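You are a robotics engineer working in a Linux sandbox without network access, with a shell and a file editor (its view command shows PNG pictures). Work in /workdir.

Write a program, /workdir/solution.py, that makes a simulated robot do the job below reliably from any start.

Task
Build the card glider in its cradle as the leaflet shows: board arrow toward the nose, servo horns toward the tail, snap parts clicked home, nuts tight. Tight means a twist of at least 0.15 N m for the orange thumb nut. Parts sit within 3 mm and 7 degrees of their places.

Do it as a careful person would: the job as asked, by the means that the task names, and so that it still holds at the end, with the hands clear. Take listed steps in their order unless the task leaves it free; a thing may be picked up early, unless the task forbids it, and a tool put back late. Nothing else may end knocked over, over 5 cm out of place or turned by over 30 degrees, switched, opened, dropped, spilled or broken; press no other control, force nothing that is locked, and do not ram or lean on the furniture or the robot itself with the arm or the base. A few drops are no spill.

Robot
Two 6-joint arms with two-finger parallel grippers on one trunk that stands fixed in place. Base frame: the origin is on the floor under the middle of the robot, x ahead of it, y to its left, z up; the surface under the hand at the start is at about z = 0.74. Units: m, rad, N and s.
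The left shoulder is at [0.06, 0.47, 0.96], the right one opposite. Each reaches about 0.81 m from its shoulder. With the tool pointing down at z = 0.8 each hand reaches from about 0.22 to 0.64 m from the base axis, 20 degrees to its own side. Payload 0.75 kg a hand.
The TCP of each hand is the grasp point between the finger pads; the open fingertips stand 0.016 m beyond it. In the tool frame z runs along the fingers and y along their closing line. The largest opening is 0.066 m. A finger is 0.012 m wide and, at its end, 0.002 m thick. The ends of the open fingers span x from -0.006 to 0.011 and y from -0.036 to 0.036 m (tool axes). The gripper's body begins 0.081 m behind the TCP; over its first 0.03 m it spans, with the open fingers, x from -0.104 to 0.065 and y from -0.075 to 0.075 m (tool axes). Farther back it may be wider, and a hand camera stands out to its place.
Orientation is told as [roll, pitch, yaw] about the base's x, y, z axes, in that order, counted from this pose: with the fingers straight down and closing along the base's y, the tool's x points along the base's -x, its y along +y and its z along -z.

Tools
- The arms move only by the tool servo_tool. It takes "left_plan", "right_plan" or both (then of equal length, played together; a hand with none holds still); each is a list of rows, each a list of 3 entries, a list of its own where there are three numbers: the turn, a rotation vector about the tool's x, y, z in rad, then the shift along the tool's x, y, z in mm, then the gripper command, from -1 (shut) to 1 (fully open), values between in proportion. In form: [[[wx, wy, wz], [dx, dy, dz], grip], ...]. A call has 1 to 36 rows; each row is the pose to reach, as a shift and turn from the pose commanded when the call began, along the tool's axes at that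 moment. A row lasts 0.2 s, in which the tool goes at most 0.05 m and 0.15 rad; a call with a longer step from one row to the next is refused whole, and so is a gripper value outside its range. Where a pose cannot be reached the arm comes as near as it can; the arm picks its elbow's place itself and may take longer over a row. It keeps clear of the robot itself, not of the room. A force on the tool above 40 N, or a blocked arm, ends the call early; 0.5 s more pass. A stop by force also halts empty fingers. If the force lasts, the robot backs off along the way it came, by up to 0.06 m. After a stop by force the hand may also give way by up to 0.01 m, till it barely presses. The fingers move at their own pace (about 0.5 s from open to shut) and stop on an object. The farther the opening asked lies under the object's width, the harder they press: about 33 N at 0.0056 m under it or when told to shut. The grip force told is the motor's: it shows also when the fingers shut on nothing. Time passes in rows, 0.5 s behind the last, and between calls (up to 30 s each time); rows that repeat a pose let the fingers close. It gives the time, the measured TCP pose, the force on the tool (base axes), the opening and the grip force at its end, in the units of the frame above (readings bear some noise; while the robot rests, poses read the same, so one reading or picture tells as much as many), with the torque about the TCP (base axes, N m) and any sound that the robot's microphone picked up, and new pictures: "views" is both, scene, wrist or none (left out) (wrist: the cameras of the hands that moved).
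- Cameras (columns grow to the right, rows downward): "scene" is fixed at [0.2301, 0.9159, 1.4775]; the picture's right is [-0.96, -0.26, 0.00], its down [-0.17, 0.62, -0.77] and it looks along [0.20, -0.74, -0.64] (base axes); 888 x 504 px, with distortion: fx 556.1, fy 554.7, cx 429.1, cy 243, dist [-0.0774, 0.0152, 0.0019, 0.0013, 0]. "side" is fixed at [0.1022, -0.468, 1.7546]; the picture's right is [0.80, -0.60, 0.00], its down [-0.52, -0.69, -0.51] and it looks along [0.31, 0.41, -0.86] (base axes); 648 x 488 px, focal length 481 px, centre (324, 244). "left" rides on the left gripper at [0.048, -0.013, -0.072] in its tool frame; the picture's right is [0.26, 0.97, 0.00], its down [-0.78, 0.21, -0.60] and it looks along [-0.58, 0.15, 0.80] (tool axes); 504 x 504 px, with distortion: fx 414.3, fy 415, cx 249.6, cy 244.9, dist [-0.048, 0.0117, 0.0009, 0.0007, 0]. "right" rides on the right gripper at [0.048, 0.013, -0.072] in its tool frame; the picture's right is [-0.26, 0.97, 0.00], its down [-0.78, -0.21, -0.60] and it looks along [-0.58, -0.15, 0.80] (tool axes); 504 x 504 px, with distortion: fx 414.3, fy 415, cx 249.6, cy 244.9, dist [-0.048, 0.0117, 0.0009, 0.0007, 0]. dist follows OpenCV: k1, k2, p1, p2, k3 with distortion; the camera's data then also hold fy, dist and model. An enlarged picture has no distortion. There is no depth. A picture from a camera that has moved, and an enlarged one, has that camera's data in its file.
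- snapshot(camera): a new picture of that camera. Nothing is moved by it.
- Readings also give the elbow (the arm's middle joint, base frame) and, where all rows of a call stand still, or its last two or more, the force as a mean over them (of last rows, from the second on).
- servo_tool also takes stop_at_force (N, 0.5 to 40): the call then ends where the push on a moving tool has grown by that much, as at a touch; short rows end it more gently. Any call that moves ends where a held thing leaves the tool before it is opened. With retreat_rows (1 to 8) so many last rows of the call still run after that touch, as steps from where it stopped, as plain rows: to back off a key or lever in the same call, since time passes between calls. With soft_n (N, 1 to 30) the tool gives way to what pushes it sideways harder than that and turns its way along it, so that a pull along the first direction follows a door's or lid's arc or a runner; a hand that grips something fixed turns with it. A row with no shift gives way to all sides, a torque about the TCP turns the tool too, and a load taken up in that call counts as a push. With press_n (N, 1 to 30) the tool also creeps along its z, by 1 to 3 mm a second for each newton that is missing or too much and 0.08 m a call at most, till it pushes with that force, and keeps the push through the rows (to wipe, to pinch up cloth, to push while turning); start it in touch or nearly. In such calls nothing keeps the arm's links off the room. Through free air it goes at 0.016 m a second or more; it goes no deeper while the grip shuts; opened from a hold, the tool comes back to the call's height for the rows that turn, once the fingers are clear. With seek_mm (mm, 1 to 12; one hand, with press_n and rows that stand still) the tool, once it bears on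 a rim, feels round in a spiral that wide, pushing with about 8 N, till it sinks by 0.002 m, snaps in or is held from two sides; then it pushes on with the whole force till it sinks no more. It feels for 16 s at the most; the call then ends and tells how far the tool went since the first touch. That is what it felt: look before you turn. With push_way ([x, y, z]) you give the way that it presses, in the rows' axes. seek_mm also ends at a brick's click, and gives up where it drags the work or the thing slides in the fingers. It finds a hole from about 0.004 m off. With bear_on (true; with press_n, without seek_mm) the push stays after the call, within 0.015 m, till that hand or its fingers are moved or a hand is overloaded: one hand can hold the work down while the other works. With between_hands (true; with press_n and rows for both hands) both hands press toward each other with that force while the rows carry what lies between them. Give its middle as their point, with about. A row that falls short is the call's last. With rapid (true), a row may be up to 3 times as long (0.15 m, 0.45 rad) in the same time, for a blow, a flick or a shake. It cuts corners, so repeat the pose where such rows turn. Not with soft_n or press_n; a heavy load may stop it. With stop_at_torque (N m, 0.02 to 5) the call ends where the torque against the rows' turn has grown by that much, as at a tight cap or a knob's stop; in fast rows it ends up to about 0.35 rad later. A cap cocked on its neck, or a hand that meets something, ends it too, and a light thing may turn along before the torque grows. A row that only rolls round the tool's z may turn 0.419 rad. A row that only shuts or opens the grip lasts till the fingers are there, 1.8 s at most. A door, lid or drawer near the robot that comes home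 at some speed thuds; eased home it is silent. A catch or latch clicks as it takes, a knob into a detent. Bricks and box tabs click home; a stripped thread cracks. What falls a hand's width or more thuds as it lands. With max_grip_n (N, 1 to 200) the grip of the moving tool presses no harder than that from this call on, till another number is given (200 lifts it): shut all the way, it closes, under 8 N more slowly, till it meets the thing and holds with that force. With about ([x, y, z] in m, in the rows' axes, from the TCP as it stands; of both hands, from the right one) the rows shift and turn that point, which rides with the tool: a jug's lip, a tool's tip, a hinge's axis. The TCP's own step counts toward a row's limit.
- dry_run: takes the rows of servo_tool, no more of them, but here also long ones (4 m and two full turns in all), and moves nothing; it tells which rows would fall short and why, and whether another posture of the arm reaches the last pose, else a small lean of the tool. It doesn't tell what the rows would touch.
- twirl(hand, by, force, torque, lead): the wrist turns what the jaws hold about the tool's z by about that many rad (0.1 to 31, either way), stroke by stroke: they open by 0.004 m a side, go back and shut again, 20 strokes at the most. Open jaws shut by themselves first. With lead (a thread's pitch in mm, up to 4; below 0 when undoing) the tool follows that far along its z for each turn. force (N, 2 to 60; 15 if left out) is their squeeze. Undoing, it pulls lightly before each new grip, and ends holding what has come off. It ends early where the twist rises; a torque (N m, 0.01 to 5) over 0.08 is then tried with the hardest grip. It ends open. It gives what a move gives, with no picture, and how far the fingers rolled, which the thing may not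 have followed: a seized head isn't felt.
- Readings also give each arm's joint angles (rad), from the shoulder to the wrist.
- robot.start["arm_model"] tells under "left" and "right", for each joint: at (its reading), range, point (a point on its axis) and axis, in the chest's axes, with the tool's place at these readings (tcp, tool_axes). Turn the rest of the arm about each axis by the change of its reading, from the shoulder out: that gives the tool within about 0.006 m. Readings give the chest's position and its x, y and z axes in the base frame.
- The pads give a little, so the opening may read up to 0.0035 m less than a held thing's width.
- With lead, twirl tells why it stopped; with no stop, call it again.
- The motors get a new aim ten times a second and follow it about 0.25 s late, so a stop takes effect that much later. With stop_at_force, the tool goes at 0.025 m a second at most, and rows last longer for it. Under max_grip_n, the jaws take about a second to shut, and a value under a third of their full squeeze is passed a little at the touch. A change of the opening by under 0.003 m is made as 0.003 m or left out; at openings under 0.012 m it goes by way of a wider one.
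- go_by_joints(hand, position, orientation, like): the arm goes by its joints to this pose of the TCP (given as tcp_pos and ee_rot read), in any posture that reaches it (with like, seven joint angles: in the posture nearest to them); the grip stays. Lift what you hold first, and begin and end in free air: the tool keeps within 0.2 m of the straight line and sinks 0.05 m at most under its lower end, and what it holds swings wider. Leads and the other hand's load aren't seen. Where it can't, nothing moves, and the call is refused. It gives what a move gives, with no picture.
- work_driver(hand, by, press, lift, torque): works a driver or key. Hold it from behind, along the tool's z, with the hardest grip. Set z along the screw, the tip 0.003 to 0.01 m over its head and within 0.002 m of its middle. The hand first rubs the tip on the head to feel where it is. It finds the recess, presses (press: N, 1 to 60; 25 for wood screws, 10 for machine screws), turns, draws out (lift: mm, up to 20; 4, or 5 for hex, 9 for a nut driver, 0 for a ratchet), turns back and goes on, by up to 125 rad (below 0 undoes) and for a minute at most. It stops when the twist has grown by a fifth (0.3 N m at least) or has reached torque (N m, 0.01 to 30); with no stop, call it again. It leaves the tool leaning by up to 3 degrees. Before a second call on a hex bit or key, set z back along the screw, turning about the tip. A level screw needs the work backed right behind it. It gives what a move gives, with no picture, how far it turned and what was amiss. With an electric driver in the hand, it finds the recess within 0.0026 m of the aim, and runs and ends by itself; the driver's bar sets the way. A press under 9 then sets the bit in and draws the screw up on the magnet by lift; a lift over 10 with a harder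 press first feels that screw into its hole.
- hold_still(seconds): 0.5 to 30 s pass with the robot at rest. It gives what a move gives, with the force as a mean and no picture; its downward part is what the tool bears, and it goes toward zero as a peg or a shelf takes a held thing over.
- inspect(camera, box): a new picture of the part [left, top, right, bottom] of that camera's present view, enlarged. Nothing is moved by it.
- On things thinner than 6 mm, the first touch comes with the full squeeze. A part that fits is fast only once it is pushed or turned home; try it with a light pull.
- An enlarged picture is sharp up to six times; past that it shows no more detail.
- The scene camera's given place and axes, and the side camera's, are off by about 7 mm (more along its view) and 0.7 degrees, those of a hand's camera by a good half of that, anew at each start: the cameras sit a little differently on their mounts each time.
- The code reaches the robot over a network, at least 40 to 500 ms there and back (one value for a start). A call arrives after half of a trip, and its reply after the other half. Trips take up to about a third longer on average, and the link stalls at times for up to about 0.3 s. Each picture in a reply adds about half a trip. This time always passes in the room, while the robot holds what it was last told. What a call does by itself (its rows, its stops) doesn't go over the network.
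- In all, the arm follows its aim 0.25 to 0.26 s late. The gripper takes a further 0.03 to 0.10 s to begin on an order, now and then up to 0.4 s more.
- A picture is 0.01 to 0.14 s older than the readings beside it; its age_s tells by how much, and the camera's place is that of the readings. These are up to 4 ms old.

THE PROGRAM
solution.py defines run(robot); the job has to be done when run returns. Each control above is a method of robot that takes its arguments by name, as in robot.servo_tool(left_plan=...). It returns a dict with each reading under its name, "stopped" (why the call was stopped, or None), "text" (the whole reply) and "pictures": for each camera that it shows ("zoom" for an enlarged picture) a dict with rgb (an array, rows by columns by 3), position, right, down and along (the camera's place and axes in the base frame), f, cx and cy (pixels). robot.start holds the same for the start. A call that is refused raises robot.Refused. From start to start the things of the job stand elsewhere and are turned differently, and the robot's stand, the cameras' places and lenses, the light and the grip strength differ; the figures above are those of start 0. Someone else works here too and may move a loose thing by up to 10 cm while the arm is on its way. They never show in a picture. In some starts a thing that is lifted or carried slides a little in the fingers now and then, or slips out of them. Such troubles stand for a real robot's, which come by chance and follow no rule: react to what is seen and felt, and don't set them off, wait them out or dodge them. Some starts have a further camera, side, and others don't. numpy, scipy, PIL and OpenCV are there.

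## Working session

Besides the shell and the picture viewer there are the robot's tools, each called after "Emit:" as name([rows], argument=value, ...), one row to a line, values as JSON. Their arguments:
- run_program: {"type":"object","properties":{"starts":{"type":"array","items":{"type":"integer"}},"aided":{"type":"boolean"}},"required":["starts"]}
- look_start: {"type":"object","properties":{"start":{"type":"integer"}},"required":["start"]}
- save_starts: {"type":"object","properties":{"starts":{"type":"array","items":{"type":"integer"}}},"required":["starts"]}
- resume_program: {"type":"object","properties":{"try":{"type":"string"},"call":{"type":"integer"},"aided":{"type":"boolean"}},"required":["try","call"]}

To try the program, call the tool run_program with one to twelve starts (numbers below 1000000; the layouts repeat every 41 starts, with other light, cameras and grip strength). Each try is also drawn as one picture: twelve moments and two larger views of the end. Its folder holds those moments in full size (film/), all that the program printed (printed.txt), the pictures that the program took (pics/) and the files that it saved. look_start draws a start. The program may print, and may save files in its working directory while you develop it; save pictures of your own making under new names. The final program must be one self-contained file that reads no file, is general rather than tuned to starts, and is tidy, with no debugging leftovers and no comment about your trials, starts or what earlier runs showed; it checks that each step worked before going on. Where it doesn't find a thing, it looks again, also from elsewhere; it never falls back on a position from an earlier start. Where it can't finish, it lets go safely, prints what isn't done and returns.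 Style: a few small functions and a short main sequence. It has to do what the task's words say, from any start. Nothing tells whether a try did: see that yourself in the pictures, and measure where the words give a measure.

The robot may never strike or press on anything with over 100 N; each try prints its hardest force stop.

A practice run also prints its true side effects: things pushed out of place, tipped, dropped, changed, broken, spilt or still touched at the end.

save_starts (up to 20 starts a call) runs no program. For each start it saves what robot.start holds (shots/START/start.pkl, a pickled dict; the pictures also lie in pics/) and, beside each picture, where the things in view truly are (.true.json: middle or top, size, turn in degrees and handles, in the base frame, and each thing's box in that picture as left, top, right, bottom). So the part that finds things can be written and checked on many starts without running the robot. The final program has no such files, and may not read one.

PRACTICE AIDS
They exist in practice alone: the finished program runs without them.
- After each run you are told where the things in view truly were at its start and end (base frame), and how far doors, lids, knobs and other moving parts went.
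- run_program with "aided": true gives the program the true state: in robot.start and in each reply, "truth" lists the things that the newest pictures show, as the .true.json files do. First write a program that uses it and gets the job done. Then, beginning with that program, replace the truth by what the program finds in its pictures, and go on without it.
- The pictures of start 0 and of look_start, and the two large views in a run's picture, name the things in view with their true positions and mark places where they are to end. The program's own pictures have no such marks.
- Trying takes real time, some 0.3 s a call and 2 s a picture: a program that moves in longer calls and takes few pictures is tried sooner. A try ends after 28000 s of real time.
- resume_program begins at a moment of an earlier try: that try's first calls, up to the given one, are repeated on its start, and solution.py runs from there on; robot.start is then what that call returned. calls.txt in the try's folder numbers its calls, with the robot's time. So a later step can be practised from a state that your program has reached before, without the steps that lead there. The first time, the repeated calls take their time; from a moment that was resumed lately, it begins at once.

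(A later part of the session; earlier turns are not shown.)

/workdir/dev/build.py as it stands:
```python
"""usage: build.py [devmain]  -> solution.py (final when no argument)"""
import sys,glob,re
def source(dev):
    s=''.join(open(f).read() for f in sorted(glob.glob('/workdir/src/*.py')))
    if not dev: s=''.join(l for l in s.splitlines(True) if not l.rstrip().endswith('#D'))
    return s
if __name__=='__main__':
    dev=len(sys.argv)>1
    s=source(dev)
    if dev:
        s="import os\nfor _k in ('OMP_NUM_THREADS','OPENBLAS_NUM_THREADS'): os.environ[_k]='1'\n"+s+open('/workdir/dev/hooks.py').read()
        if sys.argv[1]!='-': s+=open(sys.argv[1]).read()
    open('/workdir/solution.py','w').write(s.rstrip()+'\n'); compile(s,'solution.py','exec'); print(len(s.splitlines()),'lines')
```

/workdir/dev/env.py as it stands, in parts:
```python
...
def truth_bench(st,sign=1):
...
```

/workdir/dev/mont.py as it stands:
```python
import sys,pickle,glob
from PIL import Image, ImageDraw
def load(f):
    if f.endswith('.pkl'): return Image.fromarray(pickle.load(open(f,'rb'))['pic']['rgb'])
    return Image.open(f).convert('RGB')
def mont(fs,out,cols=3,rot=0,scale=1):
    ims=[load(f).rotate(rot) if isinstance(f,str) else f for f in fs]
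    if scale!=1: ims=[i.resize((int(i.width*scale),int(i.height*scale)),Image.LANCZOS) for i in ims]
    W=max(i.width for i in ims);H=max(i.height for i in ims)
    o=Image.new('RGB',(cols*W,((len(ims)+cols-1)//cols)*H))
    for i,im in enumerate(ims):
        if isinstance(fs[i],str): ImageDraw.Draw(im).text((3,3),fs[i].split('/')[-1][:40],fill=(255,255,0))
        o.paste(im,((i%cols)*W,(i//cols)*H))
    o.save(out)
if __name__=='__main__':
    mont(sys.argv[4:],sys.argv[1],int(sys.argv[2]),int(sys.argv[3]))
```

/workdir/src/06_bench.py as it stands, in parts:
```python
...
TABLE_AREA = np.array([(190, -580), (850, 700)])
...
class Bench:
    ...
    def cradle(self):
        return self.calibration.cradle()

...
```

```bash
cd /workdir; cut -c1-190 runs/028_start64/log.txt | head -70; ls runs/028_start64/ov runs/028_start64/rec | head -70 | tr '\n' ' '
```

```text
   2 p-01     2s swing right False 0 room 50.00 wanted 20 out False False
   3 p-01     6s swing left False 0 room 50.00 wanted 20 out False False
   5 p000     9s fingers left 0.76 365 [-2.43 2.41 -1.77 | 0.30 0.13 0.11]
   5 p000     9s cradle left 0.22 1221 [-162.31 -22.39 -4.51 | 0.81 -1.53 0.14] prior 120.66
   5 p000     9s   cradle not taken
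   5 p000     9s swing left False 0 room 32.94 wanted 20 out False False
   7 p001    17s cradle left 0.17 1060 [-147.08 -14.61 -15.18 | 1.23 -2.86 -4.05] prior 118.71
   7 p001    17s   cradle not taken
   7 p001    17s swing left False 0 room 33.96 wanted 20 out False False
   9 p002    24s cradle left 0.08 1656 [-60.88 -27.48 3.91 | 3.02 0.36 1.33] prior 118.18
   9 p002    24s   cradle not taken
   9 p002    24s swing left False 0 room 43.92 wanted 20 out False False
  12 p003    34s cradle left 0.21 792 [-157.37 -32.38 6.44 | 1.75 0.45 -4.28] prior 118.98
  12 p003    34s   cradle not taken
  12 p003    34s swing left False 0 room 44.91 wanted 20 out False False
  14 p004    41s cradle left 0.13 1314 [-97.70 1.62 0.04 | -2.05 -3.38 -1.09] prior 119.62
  14 p004    41s   cradle not taken
  14 p004    41s swing left False 0 room 50.00 wanted 20 out False False
  16 p005    48s cradle left 0.10 1267 [-98.05 -19.16 13.93 | 0.58 -2.58 -11.39] prior 118.26
  16 p005    48s   cradle not taken
  16 p005    48s TROUBLE the left hand camera does not make out the cradle
  16 p005    48s CHECKPOINT trouble real 118 cpu 23
  16 p005    48s swing left False 0 room 50.00 wanted 20 out False False
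  18 p006    56s   blob blue [ 75.93 430.53] 3323.93 [('battery', 0.65)]
  18 p006    56s   blob orange [246.08 282.82] 561.61 [('fin', 0.32), ('nut', 0.56)]
  18 p006    56s   blob orange [232.47 440.72] 761.31 [('nose', 0.2), ('fin', 0.0), ('nut', 0.47)]
  18 p006    56s   blob orange [114.78 499.62] 409.56 [('fin', 0.26), ('nut', 0.33)]
  18 p006    56s   blob white [252.73 116.2 ] 166.24 [('board', 0.0), ('servo', 0.69)]
  18 p006    56s   blob white [ 93.54 291.14] 1269.04 [('left wing', 0.38), ('right wing', 0.62), ('tailplane', 0.28)]
  18 p006    56s   blob white [366.41 381.31] 2086.04 [('boom', 0.21), ('left wing', 0.58), ('right wing', 0.28)]
  18 p006    56s   blob black [267.71 100.18] 194.11 [('hatch', 0.0)]
  18 p006    56s   blob black [400.55  86.99] 233.00 [('hatch', 0.0)]
  18 p006    56s   blob black [312.58 206.6 ] 565.56 [('hatch', 0.0)]
  18 p006    56s   blob black [359.71 275.56] 215.31 [('hatch', 0.0)]
  18 p006    56s   stray nose [232.47 440.72] 761.31 0 0.31
  18 p006    56s   stray nose [115.67 500.2 ] 494.92 0 0.00
  18 p006    56s   stray fin [232.47 440.72] 761.31 0 0.29
  18 p006    56s   stray fin [115.67 500.2 ] 494.92 0 0.23
  18 p006    56s   stray nut [232.47 440.72] 761.31 0 0.46
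  18 p006    56s   stray nut [115.67 500.2 ] 494.92 0 0.36
  18 p006    56s   stray boom [467.05 467.9 ] 1056.98 258.90 0.00
  18 p006    56s   stray tailplane [467.05 467.9 ] 1056.98 258.90 0.00
  18 p006    56s   stray board [303.23  86.46] 20.80 0 0.00
  18 p006    56s   stray board [ 30.75 145.32] 62.02 0 0.37
  18 p006    56s   stray board [451.73 416.02] 52.78 251.61 0.00
  18 p006    56s   stray servo [303.23  86.46] 20.80 0 0.00
  18 p006    56s   stray servo [ 30.75 145.32] 62.02 0 0.00
  18 p006    56s   stray servo [451.73 416.02] 52.78 251.61 0.00
  18 p006    56s   stray hatch [470.    11.07] 188.71 0 0.00
  18 p006    56s   stray hatch [267.7  100.19] 195.69 0 0.00
  18 p006    56s   stray hatch [400.55  86.99] 233.00 0 0.00
  18 p006    56s   stray hatch [312.58 206.6 ] 565.56 0 0.00
  18 p006    56s   stray hatch [359.71 275.56] 215.31 0 0.00
  18 p006    56s swing left False 0 room 49.67 wanted 20 out False False
  20 p007    89s   blob orange [222.71 263.68] 543.25 [('fin', 0.34), ('nut', 0.56)]
  20 p007    89s   blob orange [ 56.52 343.17] 720.20 [('nose', 0.3), ('fin', 0.19), ('nut', 0.49)]
  20 p007    89s   blob white [419.8   21.28] 3579.83 [('boom', 0.59)]
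  20 p007    89s   blob white [106.87 104.25] 1832.53 [('boom', 0.21), ('left wing', 0.29), ('right wing', 0.83), ('tailplane', 0.39)]
  20 p007    89s   blob white [380.03 189.55] 158.80 [('board', 0.0), ('servo', 0.63)]
  20 p007    89s   blob white [354.52 355.23] 10665.37 [('boom', 0.33)]
  20 p007    89s   blob white [283.7  329.93] 864.25 [('left wing', 0.24), ('right wing', 0.0), ('tailplane', 0.33)]
  20 p007    89s   blob white [196.41 408.03] 1976.27 [('boom', 0.25), ('left wing', 0.65), ('right wing', 0.34), ('tailplane', 0.31)]
  20 p007    89s   blob black [394.31 161.19] 345.13 [('hatch', 0.0)]
  20 p007    89s   blob black [319.58 298.08] 1355.00 [('hatch', 0.0)]
  20 p007    89s   blob black [261.81 309.39] 249.89 [('hatch', 0.0)]
  20 p007    89s   stray nose [ 55.  342.8] 801.14 0 0.41
  20 p007    89s   stray fin [ 55.  342.8] 801.14 0 0.41
  20 p007    89s   stray nut [ 55.  342.8] 801.14 0 0.54
  20 p007    89s   stray tailplane [283.7  329.93] 864.25 0 0.38
  20 p007    89s   stray tailplane [481.93 352.37] 827.17 251.01 0.00
runs/028_start64/ov: p000_cradle.jpg p001_cradle.jpg p002_cradle.jpg p003_cradle.jpg p004_cradle.jpg p005_cradle.jpg p006_parts.jpg p006_strays.jpg p007_parts.jpg p007_strays.jpg p008_parts.jpg p008_strays.jpg p009_cradle.jpg p010_cradle.jpg p011_cradle.jpg p012_cradle.jpg p013_cradle.jpg p014_cradle.jpg p015_parts.jpg p015_strays.jpg p016_parts.jpg p016_strays.jpg p017_parts.jpg p017_strays.jpg p018_cradle.jpg p019_cradle.jpg p020_cradle.jpg p021_cradle.jpg p022_cradle.jpg p023_cradle.jpg  runs/028_start64/rec: p000.pkl p001.pkl p002.pkl p003.pkl p004.pkl p005.pkl p006.pkl p007.pkl p008.pkl p009.pkl p010.pkl p011.pkl p012.pkl p013.pkl p014.pkl p015.pkl p016.pkl p017.pkl p018.pkl p019.pkl p020.pkl p021.pkl p022.pkl p023.pkl 
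```

```bash
cd /workdir; sed -n '86,$p' src/06_bench.py
```

```text
    def things(self, *but):
        return (self.fixtures() + [(part.shape, self.cradle @ part.where) for part in self.fitted if part not in but]
                + [(part.shape, part.where) for part in self.loose if part not in but])

    def around(self, picture, *but):
        """All that may hide something in this picture, but for the parts or shapes named."""
        arm = picture.arm
        held = [(arm.held.shape, picture.tool @ arm.in_hand)] if arm.held and arm.held not in but else []
        return picture.hand + held + [thing for thing in self.things(*but) if thing[0] not in but]


def sight_fingers(picture):
    """Learns from the open fingers how the camera sits on the hand."""
    arm = picture.arm
    spread = arm.calibration.doubt(lambda: inv(arm.mount()))
    starts = np.random.default_rng(0).multivariate_normal(np.zeros(6), spread, 14) * np.sign(np.arange(14))[:, None]
    fit = best_fit(Fit(picture, picture.fingers, picture.tool @ nudge(start), spread, [], (50, 16, 6)) for start in starts)
    log('fingers', arm.side, fit.score, fit.count, gap(picture.tool, fit.where))  #D
    seen = inv(picture.where) @ fit.where
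    return fit.score > 0.45 and arm.calibration.learn(lambda: inv(arm.mount()), seen, fit.spread + doubt(0.25, 0.2))


def sight_cradle(bench, picture):
    """Finds the cradle in a picture and learns from it; gives its pose as this picture has it, or None."""
    def predict():
        return inv(picture.arm.camera_at(picture.joints)) @ bench.cradle

    spread = bench.calibration.doubt(predict) + doubt(1.0, 0.3)
    others = bench.around(picture, HULL, STAND, SHAPES['hatch'])
    if np.trace(spread[:3, :3]) < 6 ** 2:
        fit = Fit(picture, CRADLE, bench.cradle, spread, others, (20, 8, 4))
    else:
        guesses = [bench.cradle @ spin(z=yaw * DEG) for yaw in range(-12, 13, 4)]
        fit = best_fit(Fit(picture, CRADLE, where, doubt((6, 6, 12), 2.5), others, (30, 12, 6, 4))
                       for _, where in matches(picture, CRADLE, guesses, 200, picture.depths(picture.hand))[:4])
    seen = inv(picture.where) @ fit.where
    log('cradle', picture.arm.side, fit.score, fit.count, gap(bench.cradle, fit.where), 'prior', np.sqrt(np.trace(spread[:3, :3])))  #D
    show(picture, [(CRADLE, fit.where)], others, 'cradle')  #D
    if fit.score < 0.48 or fit.count < 60:
        log('  cradle not taken')  #D
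        return None
    bench.cradle_found |= bench.calibration.learn(predict, seen, fit.spread + doubt(0.6, 0.15))
    picture.locate()
    return picture.where @ seen


def sight_leaflet(bench, picture):
    others = bench.around(picture, LEAFLET)
    guesses = [shift(640, 60, TABLE_Z) @ spin(z=yaw * DEG) for yaw in range(-15, 16, 5)]
    fit = best_fit(Fit(picture, LEAFLET, where, doubt((12, 12, 1), (0.3, 0.3, 3)), others, (30, 12, 5))
                   for _, where in matches(picture, LEAFLET, guesses, 200, picture.depths(picture.hand))[:3])
    log('leaflet', fit.score, fit.count, gap(np.eye(4), fit.where))  #D
    show(picture, [(LEAFLET, fit.where)], others, 'leaflet')  #D
    if fit.score > 0.6:
        bench.leaflet = fit.where


@lru_cache(None)
def key_patch(kind):
    """The middle of what has the kind's telling colour, and about the area that it shows."""
    corners = np.vstack(SHAPES[kind].by_colour[KINDS[kind][1]])
    return (corners.min(0) + corners.max(0)) / 2, ConvexHull(corners).area / 4


def blobs(picture, colour, clear):
    """The patches of a colour over the table: their middles in the picture and their areas in square mm."""
    _, _, stats, middles = cv2.connectedComponentsWithStats(np.uint8((picture.likeness[COLOUR[colour]] > 0.5) & clear))
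    for middle, pixels in zip(middles[1:], stats[1:, cv2.CC_STAT_AREA]):
        place = picture.on_level(middle, TABLE_Z + 10)
        if pixels > 15 and (TABLE_AREA[0] < place[:2]).all() and (place[:2] < TABLE_AREA[1]).all():
            yield middle, pixels * (norm(place - picture.eye) / picture.focal[0]) ** 2


def lyings(kind, rests, step=20):
    """The poses of a part on the table, over the origin, for these rests and every `step` degrees of yaw."""
    return [lying(SHAPES[kind], (0, 0), yaw * DEG, rest) for rest in rests
            for yaw in range(0, 360 // SYMMETRY.get(kind, 1) if abs(rest[2, 2]) > 0.9 else 360, step)]


def poses_at(picture, kind, rests, point, pixel, rise=0.0):
    """The ways in which a part may lie, `rise` above the table, with one of its points at this pixel."""
    for where in lyings(kind, rests):
        place = carry(where, point)
        yield pose(picture.on_level(pixel, place[2] + rise) - place) @ where


def best_part(picture, kind, guesses, others, depths, reach=8, lean=1):
    """The part that the most promising of these guessed poses turn out to show; it may lean by `lean` degrees."""
    shape, parts = SHAPES[kind], []
    found = matches(picture, shape, guesses, reach, depths)
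    for score, where in found[:3]:
        if score > max(0.3, 0.8 * found[0][0]):
            fit = Fit(picture, shape, where, level_doubt(shape, where, (3, 3, 1.5 + lean / 2), (lean, lean, 7)), others)
            score = np.sqrt(fit.score * match(picture, shape, fit.where, 0, depths)[0])
            parts.append(Part(kind, fit.where, score, fit.extent))
    return max(parts, key=lambda part: part.evidence, default=Part(kind, np.eye(4), 0.0))


def surest(parts):
    return max(parts, key=lambda part: part.score)


def sight_parts(bench, picture):
    """Adds the loose parts that a picture shows lying as usual."""
    for colour in ('red', 'blue', 'orange', 'white', 'black'):
        sure = [part for part in bench.loose if part.score > SURE]
        others = bench.around(picture, *(part for part in bench.loose if part not in sure))
        depths = picture.depths(others)
        for pixel, area in blobs(picture, colour, depths >= FAR):
            kinds = [kind for kind in KINDS if KINDS[kind][1] == colour and 0.25 < area / key_patch(kind)[1] < 2.5
                     and sum(part.kind == kind for part in sure + bench.fitted) < KINDS[kind][0]]
            parts = [best_part(picture, kind, poses_at(picture, kind, usual_rests(kind), key_patch(kind)[0], pixel), others, depths)
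                     for kind in kinds]
            log('  blob', colour, pixel, area, [(part.kind, round(float(part.score), 2)) for part in parts]) if parts else None  #D
            if parts:
                take_in(bench, surest(parts))
    show(picture, [(part.shape, part.where) for part in bench.loose], picture.hand + bench.fixtures(), 'parts')  #D


def sight_strays(bench, picture):
    """Adds missing parts that a picture shows lying any way up, also on top of other things."""
    others = bench.around(picture)
    (distances, colours), depths = picture.expected(others), picture.depths(others)
    for kind in bench.missing():
        shape, colour = SHAPES[kind], KINDS[kind][1]
        alike = [COLOUR[name] for name in ('white', 'paper', 'silver')] if colour == 'white' else COLOUR[colour]
        unexplained = cv2.dilate(np.uint8(np.isin(colours, alike)), np.ones((9, 9))) == 0
        for pixel, area in blobs(picture, colour, unexplained):
            if 0.15 < area / key_patch(kind)[1] < 3:
                distance = distances[int(pixel[1]), int(pixel[0])]
                rise = max(0, picture.eye[2] + distance * picture.rays(pixel)[2] - TABLE_Z)
                part = surest(best_part(picture, kind, poses_at(picture, kind, all_rests(kind), key_patch(kind)[0], pixel, floor),
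                                        others, depths, 15, 8) for floor in {0, rise * (rise < 80)})
                log('  stray', kind, pixel, area, rise, part.score)  #D
                take_in(bench, part)
    show(picture, [(part.shape, part.where) for part in bench.loose], picture.hand + bench.fixtures(), 'strays')  #D


def take_in(bench, new):
    """Keeps a sighted part, unless a surer one lies in its place."""
    rivals = [part for part in bench.loose if clearance([(part.shape, part.where)], carry(new.where, new.shape.points)).min() < -2
              or norm(part.middle - new.middle) < 12]
    doubtful = any(kind == new.kind and norm(place - new.middle) < 15 for kind, place in bench.refuted)
    if new.score > max([0.6 if doubtful else 0.5] + [part.score for part in rivals]):
        bench.loose = [part for part in bench.loose if part not in rivals] + [new]
        kin = sorted((part for part in bench.loose if part.kind == new.kind), key=lambda part: -part.score)
        spare = kin[KINDS[new.kind][0] - sum(part.kind == new.kind for part in bench.fitted):]
        bench.loose = [part for part in bench.loose if part not in spare]
```

```bash
cd /workdir; cat src/04_see.py
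```

```text
# ---------------------------------------------------------------- fitting shapes to pictures


def pixel_grid(low, high, step):
    return np.stack(np.meshgrid(*(np.arange(a, b + 1, step) for a, b in zip(low, high))), -1)


class Picture:
    """A hand camera's picture; `where` is the camera's pose and `hand` are the fingers before it."""

    def __init__(self, data, arm):
        self.smooth = cv2.GaussianBlur(np.asarray(data['rgb'], np.float32), (0, 0), 0.7)
        self.size = np.array(self.smooth.shape[1::-1])
        self.focal = np.array([data['f'], data.get('fy', data['f'])])
        self.centre = np.array([data['cx'], data['cy']])
        self.dist = np.array(data.get('dist', np.zeros(5)), float)
        self.arm, self.joints, self.fingers = arm, arm.joints, Shape(black=mirrored(*finger(arm.opening)))
        self.locate()

    def locate(self):
        self.tool, self.where = self.arm.tool_at(self.joints), self.arm.camera_at(self.joints)
        self.eye, self.hand = self.where[:3, 3], [(self.fingers, self.tool)]

    def bend(self, flat):
        k1, k2, p1, p2, _ = self.dist
        square = np.minimum(flat ** 2 @ (1, 1), 2.5)[..., None]
        return flat * (1 + k1 * square + k2 * square ** 2 + 2 * (flat @ (p2, p1))[..., None]) + square * (p2, p1)

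    def pixels(self, points):
        local = carry(inv(self.where), points)
        return self.bend(local[..., :2] / np.maximum(local[..., 2:], 1)) * self.focal + self.centre

    def rays(self, pixels):
        flat = seen = (np.asarray(pixels, float) - self.centre) / self.focal
        for _ in range(3):
            flat = flat + seen - self.bend(flat)
        return unit(np.insert(flat, 2, 1, axis=-1)) @ self.where[:3, :3].T

    def on_level(self, pixels, z):
        rays = self.rays(pixels)
        return self.eye + rays * (z - self.eye[2]) / np.minimum(rays[..., 2:], -0.01)

    def shows(self, pixels):
        return ((pixels > 3) & (pixels < self.size - 4)).all(-1)

    def expected(self, things):
        """For each pixel, the distance and the colour number of the nearest of these things."""
        grid = pixel_grid((2, 2), self.size - 1, 4)
        return [cv2.resize(np.float32(values).reshape(grid.shape[:2]), tuple(self.size), interpolation=cv2.INTER_NEAREST)
                for values in trace(things, self.eye, self.rays(grid.reshape(-1, 2)))[:2]]

    def depths(self, things):
        """How far the view is free of these things in and close to each pixel."""
        return np.pad(cv2.erode(self.expected(things)[0], np.ones((9, 9)))[1:-1, 1:-1], 1)

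    @cached_property
    def likeness(self):
        """For each colour, how surely each pixel has it rather than the table's or a better fitting one."""
        red, green, blue = np.moveaxis(np.log(self.smooth + 6), 2, 0)
        light, warm, cool = (red + green + blue) / 3, red - green, blue - green
        tint = np.dstack([light, warm, cool])
        table = (warm + cool < -0.25) & (warm < -0.08) & (cool < 0.03) & (light > 3.7)
        if table.mean() > 0.2 or self.arm.table_tint is None:
            self.arm.table_tint = np.median(tint[table], axis=0)
        tint -= self.arm.table_tint
        density = np.array([np.exp(-0.5 * (tint - middle) ** 2 @ spread ** -2) / spread.prod()
                            for middle, spread in zip(np.float32(TINT), np.float32(TINT_SPREAD))])
        rival = np.array([density[1:].max(0) / 4] + [density[0] + density.max(0) / 8] * (len(TINT) - 1))
        return density / (density + rival + 0.5)


def match(picture, shape, where, reach, depths):
    """Slides the shape over the picture by up to `reach` mm: how well its colours agree at best, and where."""
    middle = carry(where, shape.middle)
    distance = norm(middle - picture.eye)
    scale = picture.focal[0] / distance
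    step = max(1, int(scale * shape.radius / 18))
    most = min(int(reach * scale / step), 20) * step
    outline = np.clip(picture.pixels(carry(where, shape.corners)), -150, picture.size + 150).astype(int)
    low, high = outline.min(0) - 3 * step, outline.max(0) + 3 * step
    grid, field = pixel_grid(low, high, step), pixel_grid(low - most, high + most, step).astype(np.float32)
    colour = trace([(shape, where)], picture.eye, picture.rays(grid.reshape(-1, 2)))[1].reshape(grid.shape[:2])
    near = (cv2.dilate(np.uint8(colour > 0), np.ones((5, 5))) > 0) & (colour != COLOUR['hole'])
    if not near.any():
        return 0.0, where
    free, agreement, weights, shown = cv2.remap(depths, field, None, cv2.INTER_NEAREST), 0, 0, 0
    for tint in np.unique(colour[near]):
        members, seen = np.float32(near & (colour == tint)), np.float32(free > distance if tint else free >= FAR)
        agreed = cv2.remap(picture.likeness[tint], field, None, cv2.INTER_NEAREST) * seen
        agreed, counted = (cv2.matchTemplate(values, members, cv2.TM_CCORR) for values in (agreed, seen))
        weight = np.sqrt(members.sum())
        agreement += weight * np.log((np.maximum(agreed, 0) + 0.3) / (counted + 1))
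        weights, shown = weights + weight, shown + counted
    score = np.exp(agreement / weights) * np.minimum(shown / near.sum() / 0.6, 1)
    lag = np.array(np.unravel_index(score.argmax(), score.shape))[::-1] * step - most
    return float(score.max()), pose(picture.on_level(picture.pixels(middle) + lag, middle[2]) - middle) @ where


def matches(picture, shape, guesses, reach, depths):
    """The match for each guessed pose, best first."""
    return sorted((match(picture, shape, where, reach, depths) for where in guesses), key=lambda found: -found[0])


class Edges:
    """The visible edge points of a shape in a picture, and the edges that the picture has across each of them."""

    def __init__(self, picture, shape, where, others, span):
        self.picture, self.span, eye = picture, span, picture.eye
        scale = norm(carry(where, shape.middle) - eye) / picture.focal[0]
        edge, fraction = shape.edge_samples(carry(inv(where), eye), min(5 * scale, shape.radius / 12))
        start, end = shape.corners[shape.edges[edge, 0]], shape.corners[shape.edges[edge, 1]]
        local = start + fraction[:, None] * (end - start)
        inside = picture.shows(picture.pixels(carry(where, local)))
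        local, along = local[inside], (end - start)[inside] @ where[:3, :3].T
        points = carry(where, local)
        across = unit(np.cross(points - eye, along))
        (far_a, colour_a, normal_a), (far_b, colour_b, normal_b) = (
            trace([(shape, where), *others], eye, unit(points + side * across - eye)) for side in (0.04, -0.04))
        differ = (colour_a != colour_b) | (abs(far_a - far_b) > 2) | ((normal_a * normal_b).sum(1) < 0.9)
        keep = differ & (np.minimum(far_a, far_b) > norm(points - eye, axis=1) - 0.6)
        self.local, self.at = local[keep], picture.pixels(points[keep])
        self.across = unit(picture.pixels(points[keep] + 0.1 * across[keep]) - self.at)
        self.contrast = LOG_RGB[colour_a[keep]] - LOG_RGB[colour_b[keep]]
        self.slopes = np.stack([self.offsets(where @ nudge(step)) for step in np.eye(6) * 1e-4], 1) * 1e4

    def offsets(self, where):
        return ((self.picture.pixels(carry(where, self.local)) - self.at) * self.across).sum(1)

    def response(self):
        line = self.at[:, None] + np.arange(-self.span - 1, self.span + 2)[None, :, None] * self.across[:, None]
        along = self.across[:, None, ::-1] * (1, -1)
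        profile = sum(cv2.remap(self.picture.smooth, (line + side * along).astype(np.float32), None,
                                cv2.INTER_LINEAR, borderMode=cv2.BORDER_REPLICATE) for side in (-1.5, 0, 1.5)) / 3
        change = profile[:, 2:] - profile[:, :-2]
        level = np.sqrt(profile[:, self.span + 1].mean(-1, keepdims=True) + 30)
        expected = (change * unit(self.contrast)[:, None]).sum(-1)
        distinct = norm(self.contrast, axis=1, keepdims=True) > 1.0
        return np.where(distinct, np.maximum(expected, 0), norm(change, axis=-1)) / level

    def peaks(self):
        """Offsets and weights (0 to 1) of the strongest edges across each point."""
        response = self.response()
        left, middle, right = response[:, :-2], response[:, 1:-1], response[:, 2:]
        weight = np.where((middle > left) & (middle >= right), middle ** 2 / (middle ** 2 + 1.0), 0)
        fine = 0.5 * (left - right) / np.minimum(left - 2 * middle + right, -1e-6)
        offset = np.arange(1 - self.span, self.span, dtype=np.float32) + np.clip(fine, -0.5, 0.5)
        best = np.argsort(-weight, axis=1)[:, :6]
        return (np.take_along_axis(np.float32(values), best, 1) for values in (offset, weight))


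def best_nudge(edges, middle, spread):
    """The nudge that lays most edge points on found edges, with its score and information matrix."""
    (offset, weight), slopes, span, stiffness = edges.peaks(), edges.slopes, edges.span, inv(spread)
    guesses = np.zeros((1, 6))
    if span > 6:
        drawn = np.random.default_rng(0).normal(size=(1500, 6)) @ np.linalg.cholesky(spread).T + middle
        lags = np.arange(-span, span + 1)
        table = (weight[..., None] * np.exp(-0.5 * ((offset[..., None] - lags) / (span / 7)) ** 2)).max(1)
        index = np.clip(np.rint(drawn @ slopes.T).astype(int) + span, 0, 2 * span)
        guesses = np.vstack([guesses, drawn[np.argsort(-table[np.arange(len(table)), index].sum(1))[:24]]])
    for width in np.geomspace(max(span / 6, 1.0), 0.7, 7):
        pull = weight * np.exp(np.float32(-0.5 / width ** 2) * (offset - np.float32(guesses @ slopes.T)[..., None]) ** 2)
        aim, pull = offset[np.arange(len(offset)), pull.argmax(2)], pull.max(2)
        weighted = slopes.T * pull[:, None] / (1.5 * width) ** 2
        information = weighted @ slopes
        guesses = np.linalg.solve(information + stiffness,
                                  weighted @ aim[..., None] + (stiffness @ middle)[:, None])[..., 0]
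    away = guesses - middle
    best = np.argmax(pull.sum(1) - ((away @ stiffness) * away).sum(1))
    return guesses[best], pull[best].mean(), information[best]


class Fit:
    """The pose of a shape, near a guess, that agrees best with the edges in a picture."""

    def __init__(self, picture, shape, guess, spread, others, spans=(14, 7, 4)):
        self.where = guess
        for span in spans:
            edges = Edges(picture, shape, self.where, others, span)
            self.count, self.extent = len(edges.at), len(np.unique(edges.at // 4, axis=0))
            if self.count < 15:
                self.score = 0.0
                return
            step, self.score, information = best_nudge(edges, gap(self.where, guess), spread)
            self.where = self.where @ nudge(step)
        self.spread = inv(information + inv(doubt(50, 30)))


def best_fit(fits):
    return max(fits, key=lambda fit: fit.score)
```

```bash
cd /workdir; sed -n '1,47p' src/06_bench.py >/dev/null; sed -n '75,$p' src/07_move.py; dev/m 3 480 runs/028_start64/ov/p00{0,1,2,3,4,5}_cradle.jpg
```

```text
def hidden(bench, part, eye):
    """The share of a part that other things hide from this eye."""
    rays = carry(part.where, part.shape.outline) - eye
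    return (trace(bench.things(part), eye, unit(rays))[0] < norm(rays, axis=1) - 2).mean()


def view(bench, arms, target, distance, side=0.0, roll=0.0, part=None):
    """Takes a picture of a point with one of these arms, from about this far and from `side` degrees off the arm's
    own direction. A part that lies there is kept in plain sight, a little above the picture's middle."""
    poses, things, best = [], bench.things(), (np.inf, None, None)
    for arm, aside, slant, scale in itertools.product(arms, (0, 20, -20, 45, -45, 90, -90), range(-30, 51, 10), (1, 1.25, 0.8)):
        way = np.array(target) - arm.shoulder
        aimed = pose(target) @ spin(z=np.arctan2(way[1], way[0]) + (side + aside) * DEG) @ spin(y=-slant * DEG) @ DOWN
        camera = aimed @ spin(z=(90 + roll) * DEG) @ shift(z=-distance * scale) @ spin(x=-10 * DEG if part else 0)
        tool = camera @ inv(arm.mount())
        poses.append((arm.strain(tool) + abs(aside) / 40 + abs(slant - 12) / 20 + 6 * abs(scale - 1) + norm(way) / 60, arm, tool))
    for price, arm, tool in sorted(poses, key=lambda entry: entry[0]):
        if price < best[0] and arm_room(things, arm, arm.joints_for(tool)) > 30:
            price += 8 * hidden(bench, part, (tool @ arm.mount())[:3, 3]) if part else 0
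            best = min(best, (price, arm, tool), key=lambda entry: entry[0])
    if best[1] is None:
        raise Trouble('a hand camera cannot be brought to where it has to look')
    travel(bench, *best[1:])
    return best[1].look()


def calibrate(bench, arm):
    """Looks at the cradle from several sides, which tells where it stands and where the arm truly is."""
    seen, knows_camera = 0, False
    for distance, side, roll in [(380, 0, 0), (300, 30, 50), (260, -20, -70), (330, 0, 130), (340, -30, 20), (280, 20, -30)]:
        picture = view(bench, [arm], carry(bench.cradle, (-20, 0, 30)), distance, side * arm.sign, roll * arm.sign)
        knows_camera = knows_camera or sight_fingers(picture)
        picture.locate()
        seen += sight_cradle(bench, picture) is not None
        if seen and bench.leaflet is None:
            sight_leaflet(bench, view(bench, [arm], (660, 60, 800), 480, 35 * arm.sign))
        if seen == 4 and knows_camera:
            return
    raise Trouble(f'the {arm.side} hand camera does not make out the cradle')


def survey(bench, arm, side=0.0):
    """Looks over the arm's half of the table for loose parts; gives the pictures."""
    pictures = []
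    for x, y in [(310, 70), (560, 100), (620, 310), (620, 530), (340, 530), (340, 300)]:
        pictures.append(view(bench, [arm], (x, (y if arm.sign > 0 else 20 - 0.88 * y), TABLE_Z), 400, side))
        sight_parts(bench, pictures[-1])
    return pictures
```

View /workdir/tmp/a.png

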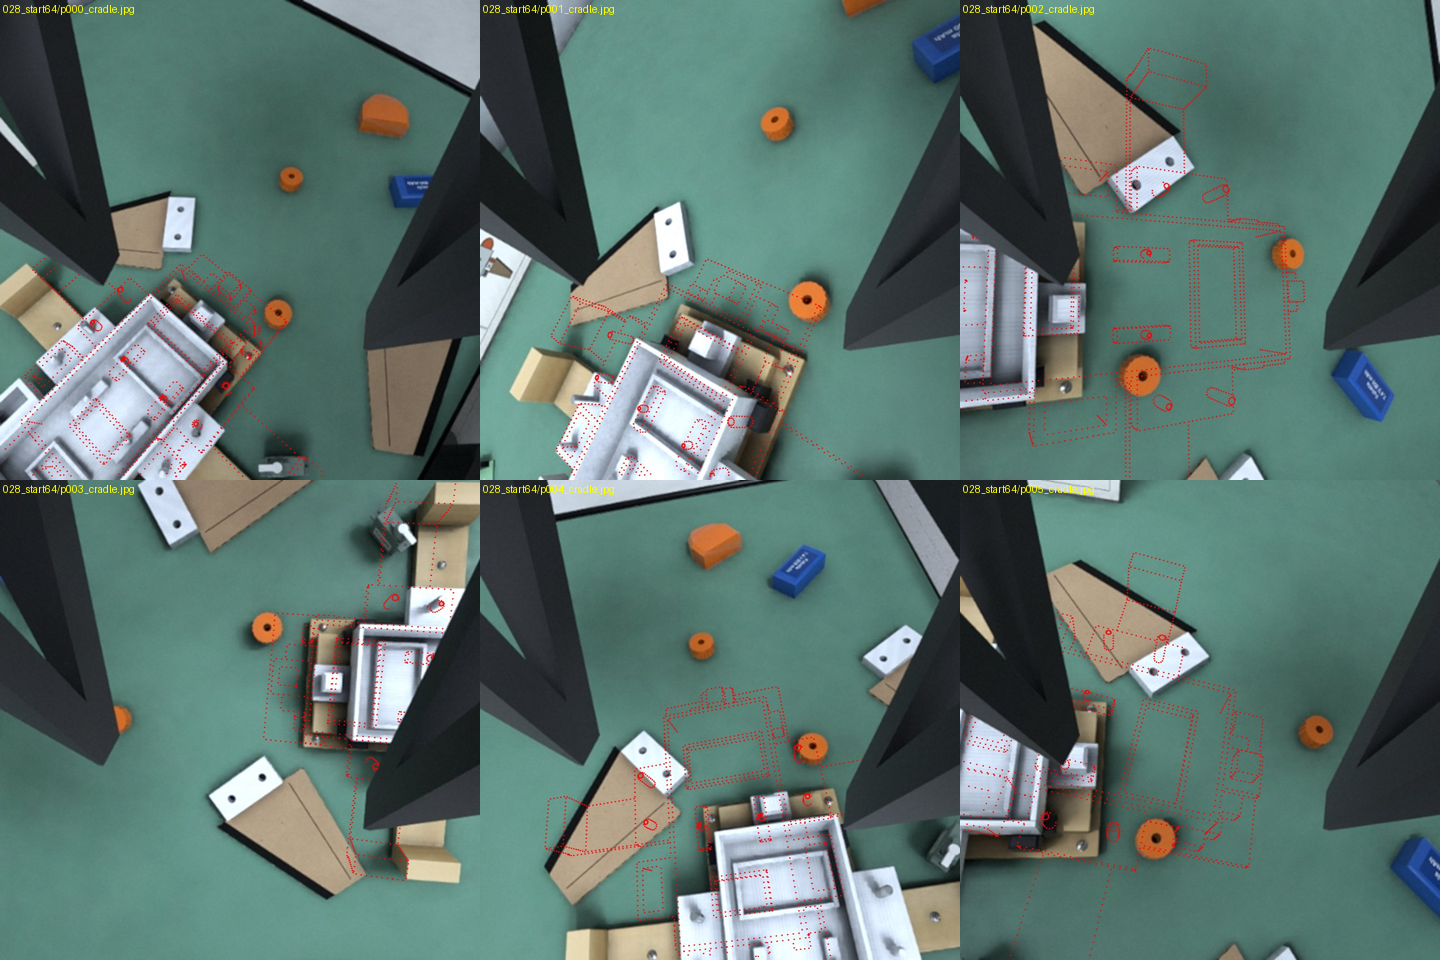

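```bash
cd /workdir; cat dev/env.py | head -50; cat > tmp/t50.py <<'E'
from env import *
from collections import Counter
c=Counter(); allp=[]
for st in range(40):
    try:
        b=truth_bench(st,1); print(st,b.cradle[:2,3].round(),None if b.leaflet is None else b.leaflet[:2,3].round(),end=' | ')
        allp+=[p.middle for p in b.loose]
    except Exception as e: print(st,'ERR',e,end=' | ')
allp=np.array(allp); print(); print(allp.min(0),allp.max(0),TABLE_AREA)
E
timeout 300 dev/py tmp/t50.py
```

```text
import sys,glob,os,json
for _k in ('OMP_NUM_THREADS','OPENBLAS_NUM_THREADS'): os.environ[_k]='1'
sys.path.insert(0,'/workdir/dev')
from build import source
from mont import mont
open('/workdir/tmp/_dev.py','w').write(source(True)+open('/workdir/dev/hooks.py').read())
exec(compile(open('/workdir/tmp/_dev.py').read(),'/workdir/tmp/_dev.py','exec'))
def truth_of(start): 
    out=[]
    for f in sorted(glob.glob(f'/workdir/shots/{start%41}/pics/*.true.json')):
        for t in json.load(open(f))['things']:
            if not any(t['name']==o['name'] and t['centre']==o['centre'] for o in out): out.append(t)
    return out
class Refused(Exception): pass
class Fake:
    """kinematic stand-in"""
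    Refused=Refused
    def __init__(s,start=0):
        s.start=pickle.load(open(f'/workdir/shots/{start}/start.pkl','rb')); s.r=dict(s.start); s.r['text']=''; s.t=0
    def go_by_joints(s,**kw): return s.r
    def servo_tool(s,views='none',**kw):
        for h in ('left','right'):
            if h+'_plan' in kw:
                rows=kw[h+'_plan']; w,d,g=rows[-1]; s.t+=0.5+0.2*len(rows)
                prev=np.eye(4)
                for w_,d_,_ in rows:
                    P=nudge(np.r_[d_,w_]); e=gap(prev,P); assert norm(e[:3])<=50 and norm(e[3:])<=0.15,e; prev=P
                P=pose(1000*np.array(s.r[h+'_tcp_pos']),Rotation.from_euler('xyz',s.r[h+'_ee_rot']).as_matrix())@DOWN@nudge(np.r_[d,w])@inv(DOWN)
                s.r=dict(s.r); s.r[h+'_tcp_pos']=P[:3,3]/1000; s.r[h+'_ee_rot']=Rotation.from_matrix(P[:3,:3]).as_euler('xyz'); s.r[h+'_gripper_width']=(g+1)*0.033; s.r['clock']=s.t
        return s.r
def truth_bench(st,sign=1):
    b=Bench(Fake(st)); c=pickle.load(open('/workdir/tmp/cradles.pkl','rb'))[st]; l=pickle.load(open('/workdir/tmp/leaflets.pkl','rb'))[st]
    if st==23: l=(c[0]+230,c[1]+20,0)
    b.calibration.state[:3]=c; b.cradle_found=True; b.leaflet=shift(l[0],l[1],740)@spin(z=l[2])
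    for t in truth_of(st):
        k=NAMES.get(t['name'])
        if k and not any(p.kind==k and norm(p.middle[:2]-1000*np.array(t['centre'][:2]))<5 for p in b.loose):
            roll=t['tilt']*sign if t['tilt']>45 else 0
            w=lying(SHAPES[k],(0,0),t['yaw']*DEG,spin(x=roll*DEG)); b.loose.append(Part(k,shift(*(1000*np.array(t['centre'])-carry(w,SHAPES[k].middle))[:2])@w))
    return b
0 [460.  60.] [682. 128.] | 1 [410.  10.] [617.  49.] | 2 [410. -40.] [649.  82.] | 3 [460.  60.] [680.  34.] | 4 [460. -40.] [699.  -3.] | 5 [410.  10.] [675.   3.] | 6 [460.  10.] [691. -16.] | 7 [460.  60.] [720.  67.] | 8 [460.  60.] [687.  82.] | 9 [460. 110.] [697. 167.] | 10 [410. -90.] [657. -71.] | 11 [410.  60.] [681.  74.] | 12 [460. -40.] [703.   8.] | 13 [410.  10.] [665.  67.] | 14 [460.  60.] [721.  99.] | 15 [460.  10.] [728.  34.] | 16 [410.  10.] [601.  97.] | 17 [460. -40.] [716.  18.] | 18 [410.  10.] [608.  66.] | 19 [410. 110.] [664. 128.] | 20 [460. -40.] [722. -16.] | 21 [410. 110.] [634.  63.] | 22 [460. 160.] [715. 263.] | 23 [410. 210.] [640. 230.] | 24 [460.  60.] [719.  87.] | 25 [460.  60.] [715.  23.] | 26 [460.  60.] [704.  80.] | 27 [460.  60.] [709.  62.] | 28 [410. 110.] [670.  88.] | 29 [460.  60.] [702.  14.] | 30 [410. 110.] [681. 151.] | 31 [460. -40.] [ 705. -132.] | 32 [460.  60.] [715. 137.] | 33 [410. 110.] [612. 145.] | 34 [410. 110.] [653. 171.] | 35 [460.  60.] [700.  31.] | 36 [410. 110.] [642. 119.] | 37 [460. 160.] [734. 196.] | 38 [460. 110.] [699. 191.] | 39 [410.  10.] [649.  39.] | 
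[ 201. -489.  745.] [758. 645. 762.] [[ 190 -580]
 [ 850  700]]
```

```bash
cd /workdir; grep -nE "boom|TROUBLE|LOOSE" runs/028_start67/log.txt | cut -c1-200 | head -60
```

```text
25:  28 p009    84s   blob white [261.69  36.06] 4633.55 [('boom', 0.22)]
27:  28 p009    84s   blob white [183.64 122.34] 2057.81 [('boom', 0.24), ('left wing', 0.38), ('right wing', 0.81)]
45:  32 p011   105s   blob white [323.31 250.84] 1729.75 [('boom', 0.29), ('left wing', 0.78), ('tailplane', 0.23)]
57:  36 p013   120s   blob white [171.  428.9] 1590.21 [('boom', 0.42), ('tailplane', 0.0)]
61:  38 p014   127s   blob white [251.7   58.22] 10513.04 [('boom', 0.23)]
62:  38 p014   127s   blob white [405.49 222.37] 1519.20 [('boom', 0.43), ('tailplane', 0.0)]
67:  41 p015   138s   blob white [232.32  54.79] 7394.25 [('boom', 0.29)]
151:  63 p026   220s   blob white [48.23 48.2 ] 8552.42 [('boom', 0.23)]
161:  66 p027   234s   blob white [433.76  61.36] 10688.86 [('boom', 0.17)]
172:  68 p028   240s   blob white [263.5  480.91] 3184.72 [('boom', 0.28)]
179:  70 p029   249s   blob white [413.52 491.21] 3739.79 [('boom', 0.3)]
189:  76 p032   264s   stray boom [47.79 47.35] 8826.24 0 0.44
190:  76 p032   264s   stray boom [449.71 429.56] 14994.92 331.45 0.00
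191:  76 p032   264s   stray boom [433.68  63.44] 11325.83 0 0.21
192:  76 p032   264s   stray boom [ 29.62 349.58] 2378.24 318.08 0.00
193:  76 p032   264s   stray boom [263.5  480.91] 3184.72 9.10 0.31
194:  76 p032   264s   stray boom [413.29 491.71] 3925.73 3.60 0.39
195:  76 p032   264s   stray boom [335.48  67.12] 1177.02 0 0.22
196:  76 p032   264s   stray boom [480.39 340.39] 1786.73 0 0.53
197:  76 p032   264s LOOSE missing [] [('boom', array([ -33.07, -702.67,    1.94,  179.18,   78.23]))]
336: 191 p053   521s CHECKPOINT boom real 1223 cpu 190
338: 193 p054   530s closely boom 0.44 level [0.36 0.33 0.4  0.43] lean [0.36 0.33 0.42 0.44] [7.78 -14.33 -0.89 | 26.88 27.95 174.54] up [-0.16 -0.17 -0.97] truth [ -40.55 -688.08    3.88    0.61   7
340: 193 p054   530s PLAN boom | right w22 o43 c8.3 lean 59 at [ 218. -237.] | right w22 o36 c2.0 lean 38 at [281. 201.] | left w22 o36 c0.3 lean 0 at [281. 201.] | left w22 o36 c7.3 lean 49 at [376. 
342: 195 p055   549s again boom 0.41 [-2.82 -17.17 4.48 | 1.65 1.56 7.94] 1.55
343: 195 p055   549s turned boom 0.43 [1.69 15.05 -2.41 | -0.51 -0.53 -3.27] 1.61
344: 198 p056   554s again boom 0.37 [0.27 -3.04 2.23 | 0.01 0.50 2.09] 1.37
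353: 208 p056   571s TROUBLE the fingers missed the boom
356: 211 p057   579s closely boom 0.54 level [0.45 0.44 0.46 0.46] lean [0.54 0.48 0.47 0.47] [16.82 10.75 -3.20 | -5.61 -3.56 -8.68] up [-0.19 -0.1  -0.98] truth [ -34.42 -699.08   -2.48   -0.53   77
358: 211 p057   579s PLAN boom | right w22 o50 c9.8 lean 58 at [ 225. -248.] | right w22 o36 c7.9 lean 55 at [ 297. -439.] | right w28 o42 c0.4 lean 23 at [ 290. -439.] | right w28 o42 c0.6 lean 23 at
360: 213 p058   596s again boom 0.42 [-5.09 -15.02 2.99 | 1.66 1.32 9.42] 1.65
361: 213 p058   596s turned boom 0.45 [2.81 13.95 -2.52 | 0.23 -0.29 -7.12] 1.73
362: 216 p059   601s again boom 0.41 [-2.94 -0.12 0.93 | -0.16 0.64 1.31] 1.62
368: 223 p059   614s TROUBLE the fingers missed the boom
371: 226 p060   622s closely boom 0.50 level [0.45 0.46 0.48 0.49] lean [0.44 0.48 0.49 0.5 ] [27.91 21.39 18.55 | 81.26 -1.27 -14.53] up [-0.02 -1.   -0.04] truth [ -22.12 -714.75   -1.57   -1.56    
373: 226 p060   622s PLAN boom | right w22 o36 c0.3 lean 7 at [ 218. -260.] | right w22 o36 c7.4 lean 49 at [ 371. -447.] | right w28 o42 c0.4 lean 23 at [ 371. -440.] | right w28 o42 c0.6 lean 23 at 
375: 229 p061   637s again boom 0.48 [11.44 0.24 2.58 | 0.03 0.34 0.07] 1.73
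376: 229 p061   637s turned boom 0.12 [-5.75 0.59 11.53 | -0.19 -1.87 -0.36] 0.29
377: 232 p062   642s again boom 0.48 [0.51 -0.18 0.27 | 0.03 -0.10 -0.31] 1.82
382: 238 p062   652s TROUBLE the fingers missed the boom
385: 242 p063   661s closely boom 0.48 level [0.45 0.45 0.47 0.48] lean [0.44 0.36 0.44 0.42] [24.73 0.30 -3.36 | 2.04 0.05 -1.44] up [ 0.01 -1.    0.  ] truth [ -22.44 -751.52    1.58   -1.82   -0.03
386: 242 p063   661s PLAN boom | right w22 o36 c0.4 lean 8 at [ 218. -297.] | right w22 o36 c7.4 lean 49 at [ 371. -447.] | right w28 o42 c0.4 lean 23 at [ 371. -440.] | right w28 o42 c0.6 lean 23 at 
388: 244 p064   674s again boom 0.47 [-9.35 1.17 -0.42 | -0.05 -0.02 -0.23] 1.67
389: 244 p064   674s turned boom 0.00 [291.28 757.15 260.19 | 68.84 69.60 -69.10] 0.00
390: 247 p065   678s again boom 0.41 [-0.92 -0.44 -1.13 | 0.14 0.05 -0.02] 1.51
398: 256 p065   693s TROUBLE the fingers missed the boom
401: 259 p066   699s closely boom 0.48 level [0.45 0.45 0.48 0.48] lean [0.48 0.4  0.48 0.47] [22.77 1.16 0.80 | 0.05 -0.00 -0.09] up [ 0.01 -1.    0.  ] truth [ -23.16 -764.05   -0.97   -1.85   -0.17
402: 259 p066   699s PLAN boom | right w22 o36 c0.4 lean 8 at [ 217. -309.] | right w22 o36 c7.4 lean 49 at [ 371. -447.] | right w28 o42 c0.4 lean 23 at [ 371. -440.] | right w28 o42 c0.6 lean 23 at 
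404: 261 p067   711s again boom 0.47 [-7.92 2.62 0.52 | -0.10 0.07 -0.67] 1.64
405: 261 p067   711s turned boom 0.00 [299.26 760.13 257.74 | 68.50 69.64 -68.89] 0.00
406: 264 p068   716s again boom 0.42 [-0.13 -0.56 -0.97 | 0.01 0.03 0.08] 1.52
410: 269 p068   724s TROUBLE the fingers missed the boom
413: 272 p069   730s closely boom 0.47 level [0.45 0.44 0.44 0.46] lean [0.46 0.46 0.47 0.47] [19.35 -5.15 -0.10 | 0.65 -0.47 3.55] up [-0.04 -1.    0.01] truth [ -23.72 -775.11    4.88   -1.45   -0.7
414: 272 p069   730s PLAN boom | right w22 o36 c0.5 lean 13 at [ 216. -320.] | right w22 o36 c7.5 lean 51 at [ 297. -439.] | right w28 o42 c0.4 lean 23 at [ 290. -439.] | right w28 o42 c0.6 lean 23 at
416: 275 p070   746s again boom 0.47 [12.52 -0.91 2.80 | 0.01 0.30 -0.29] 1.70
417: 275 p070   746s turned boom 0.11 [-7.78 0.91 10.44 | 0.06 1.60 -0.16] 0.27
418: 278 p071   751s again boom 0.47 [-2.60 0.16 0.95 | -0.15 0.01 0.71] 1.73
425: 286 p071   765s TROUBLE the fingers missed the boom
428: 290 p072   774s closely boom 0.55 level [0.45 0.44 0.46 0.48] lean [0.55 0.47 0.48 0.48] [-12.94 -10.96 4.28 | -82.90 -6.01 4.81] up [-0.17 -0.13 -0.98] truth [ -34.9  -769.09   -6.33   -0.47   7
429: 290 p072   774s PLAN boom | right w22 o50 c9.7 lean 57 at [ 224. -318.] | right w22 o36 c7.9 lean 55 at [ 297. -439.] | right w28 o42 c0.4 lean 23 at [ 290. -439.] | right w28 o42 c0.6 lean 23 at
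431: 292 p073   792s again boom 0.37 [-1.93 -15.25 1.96 | 1.55 1.48 8.35] 1.33
```

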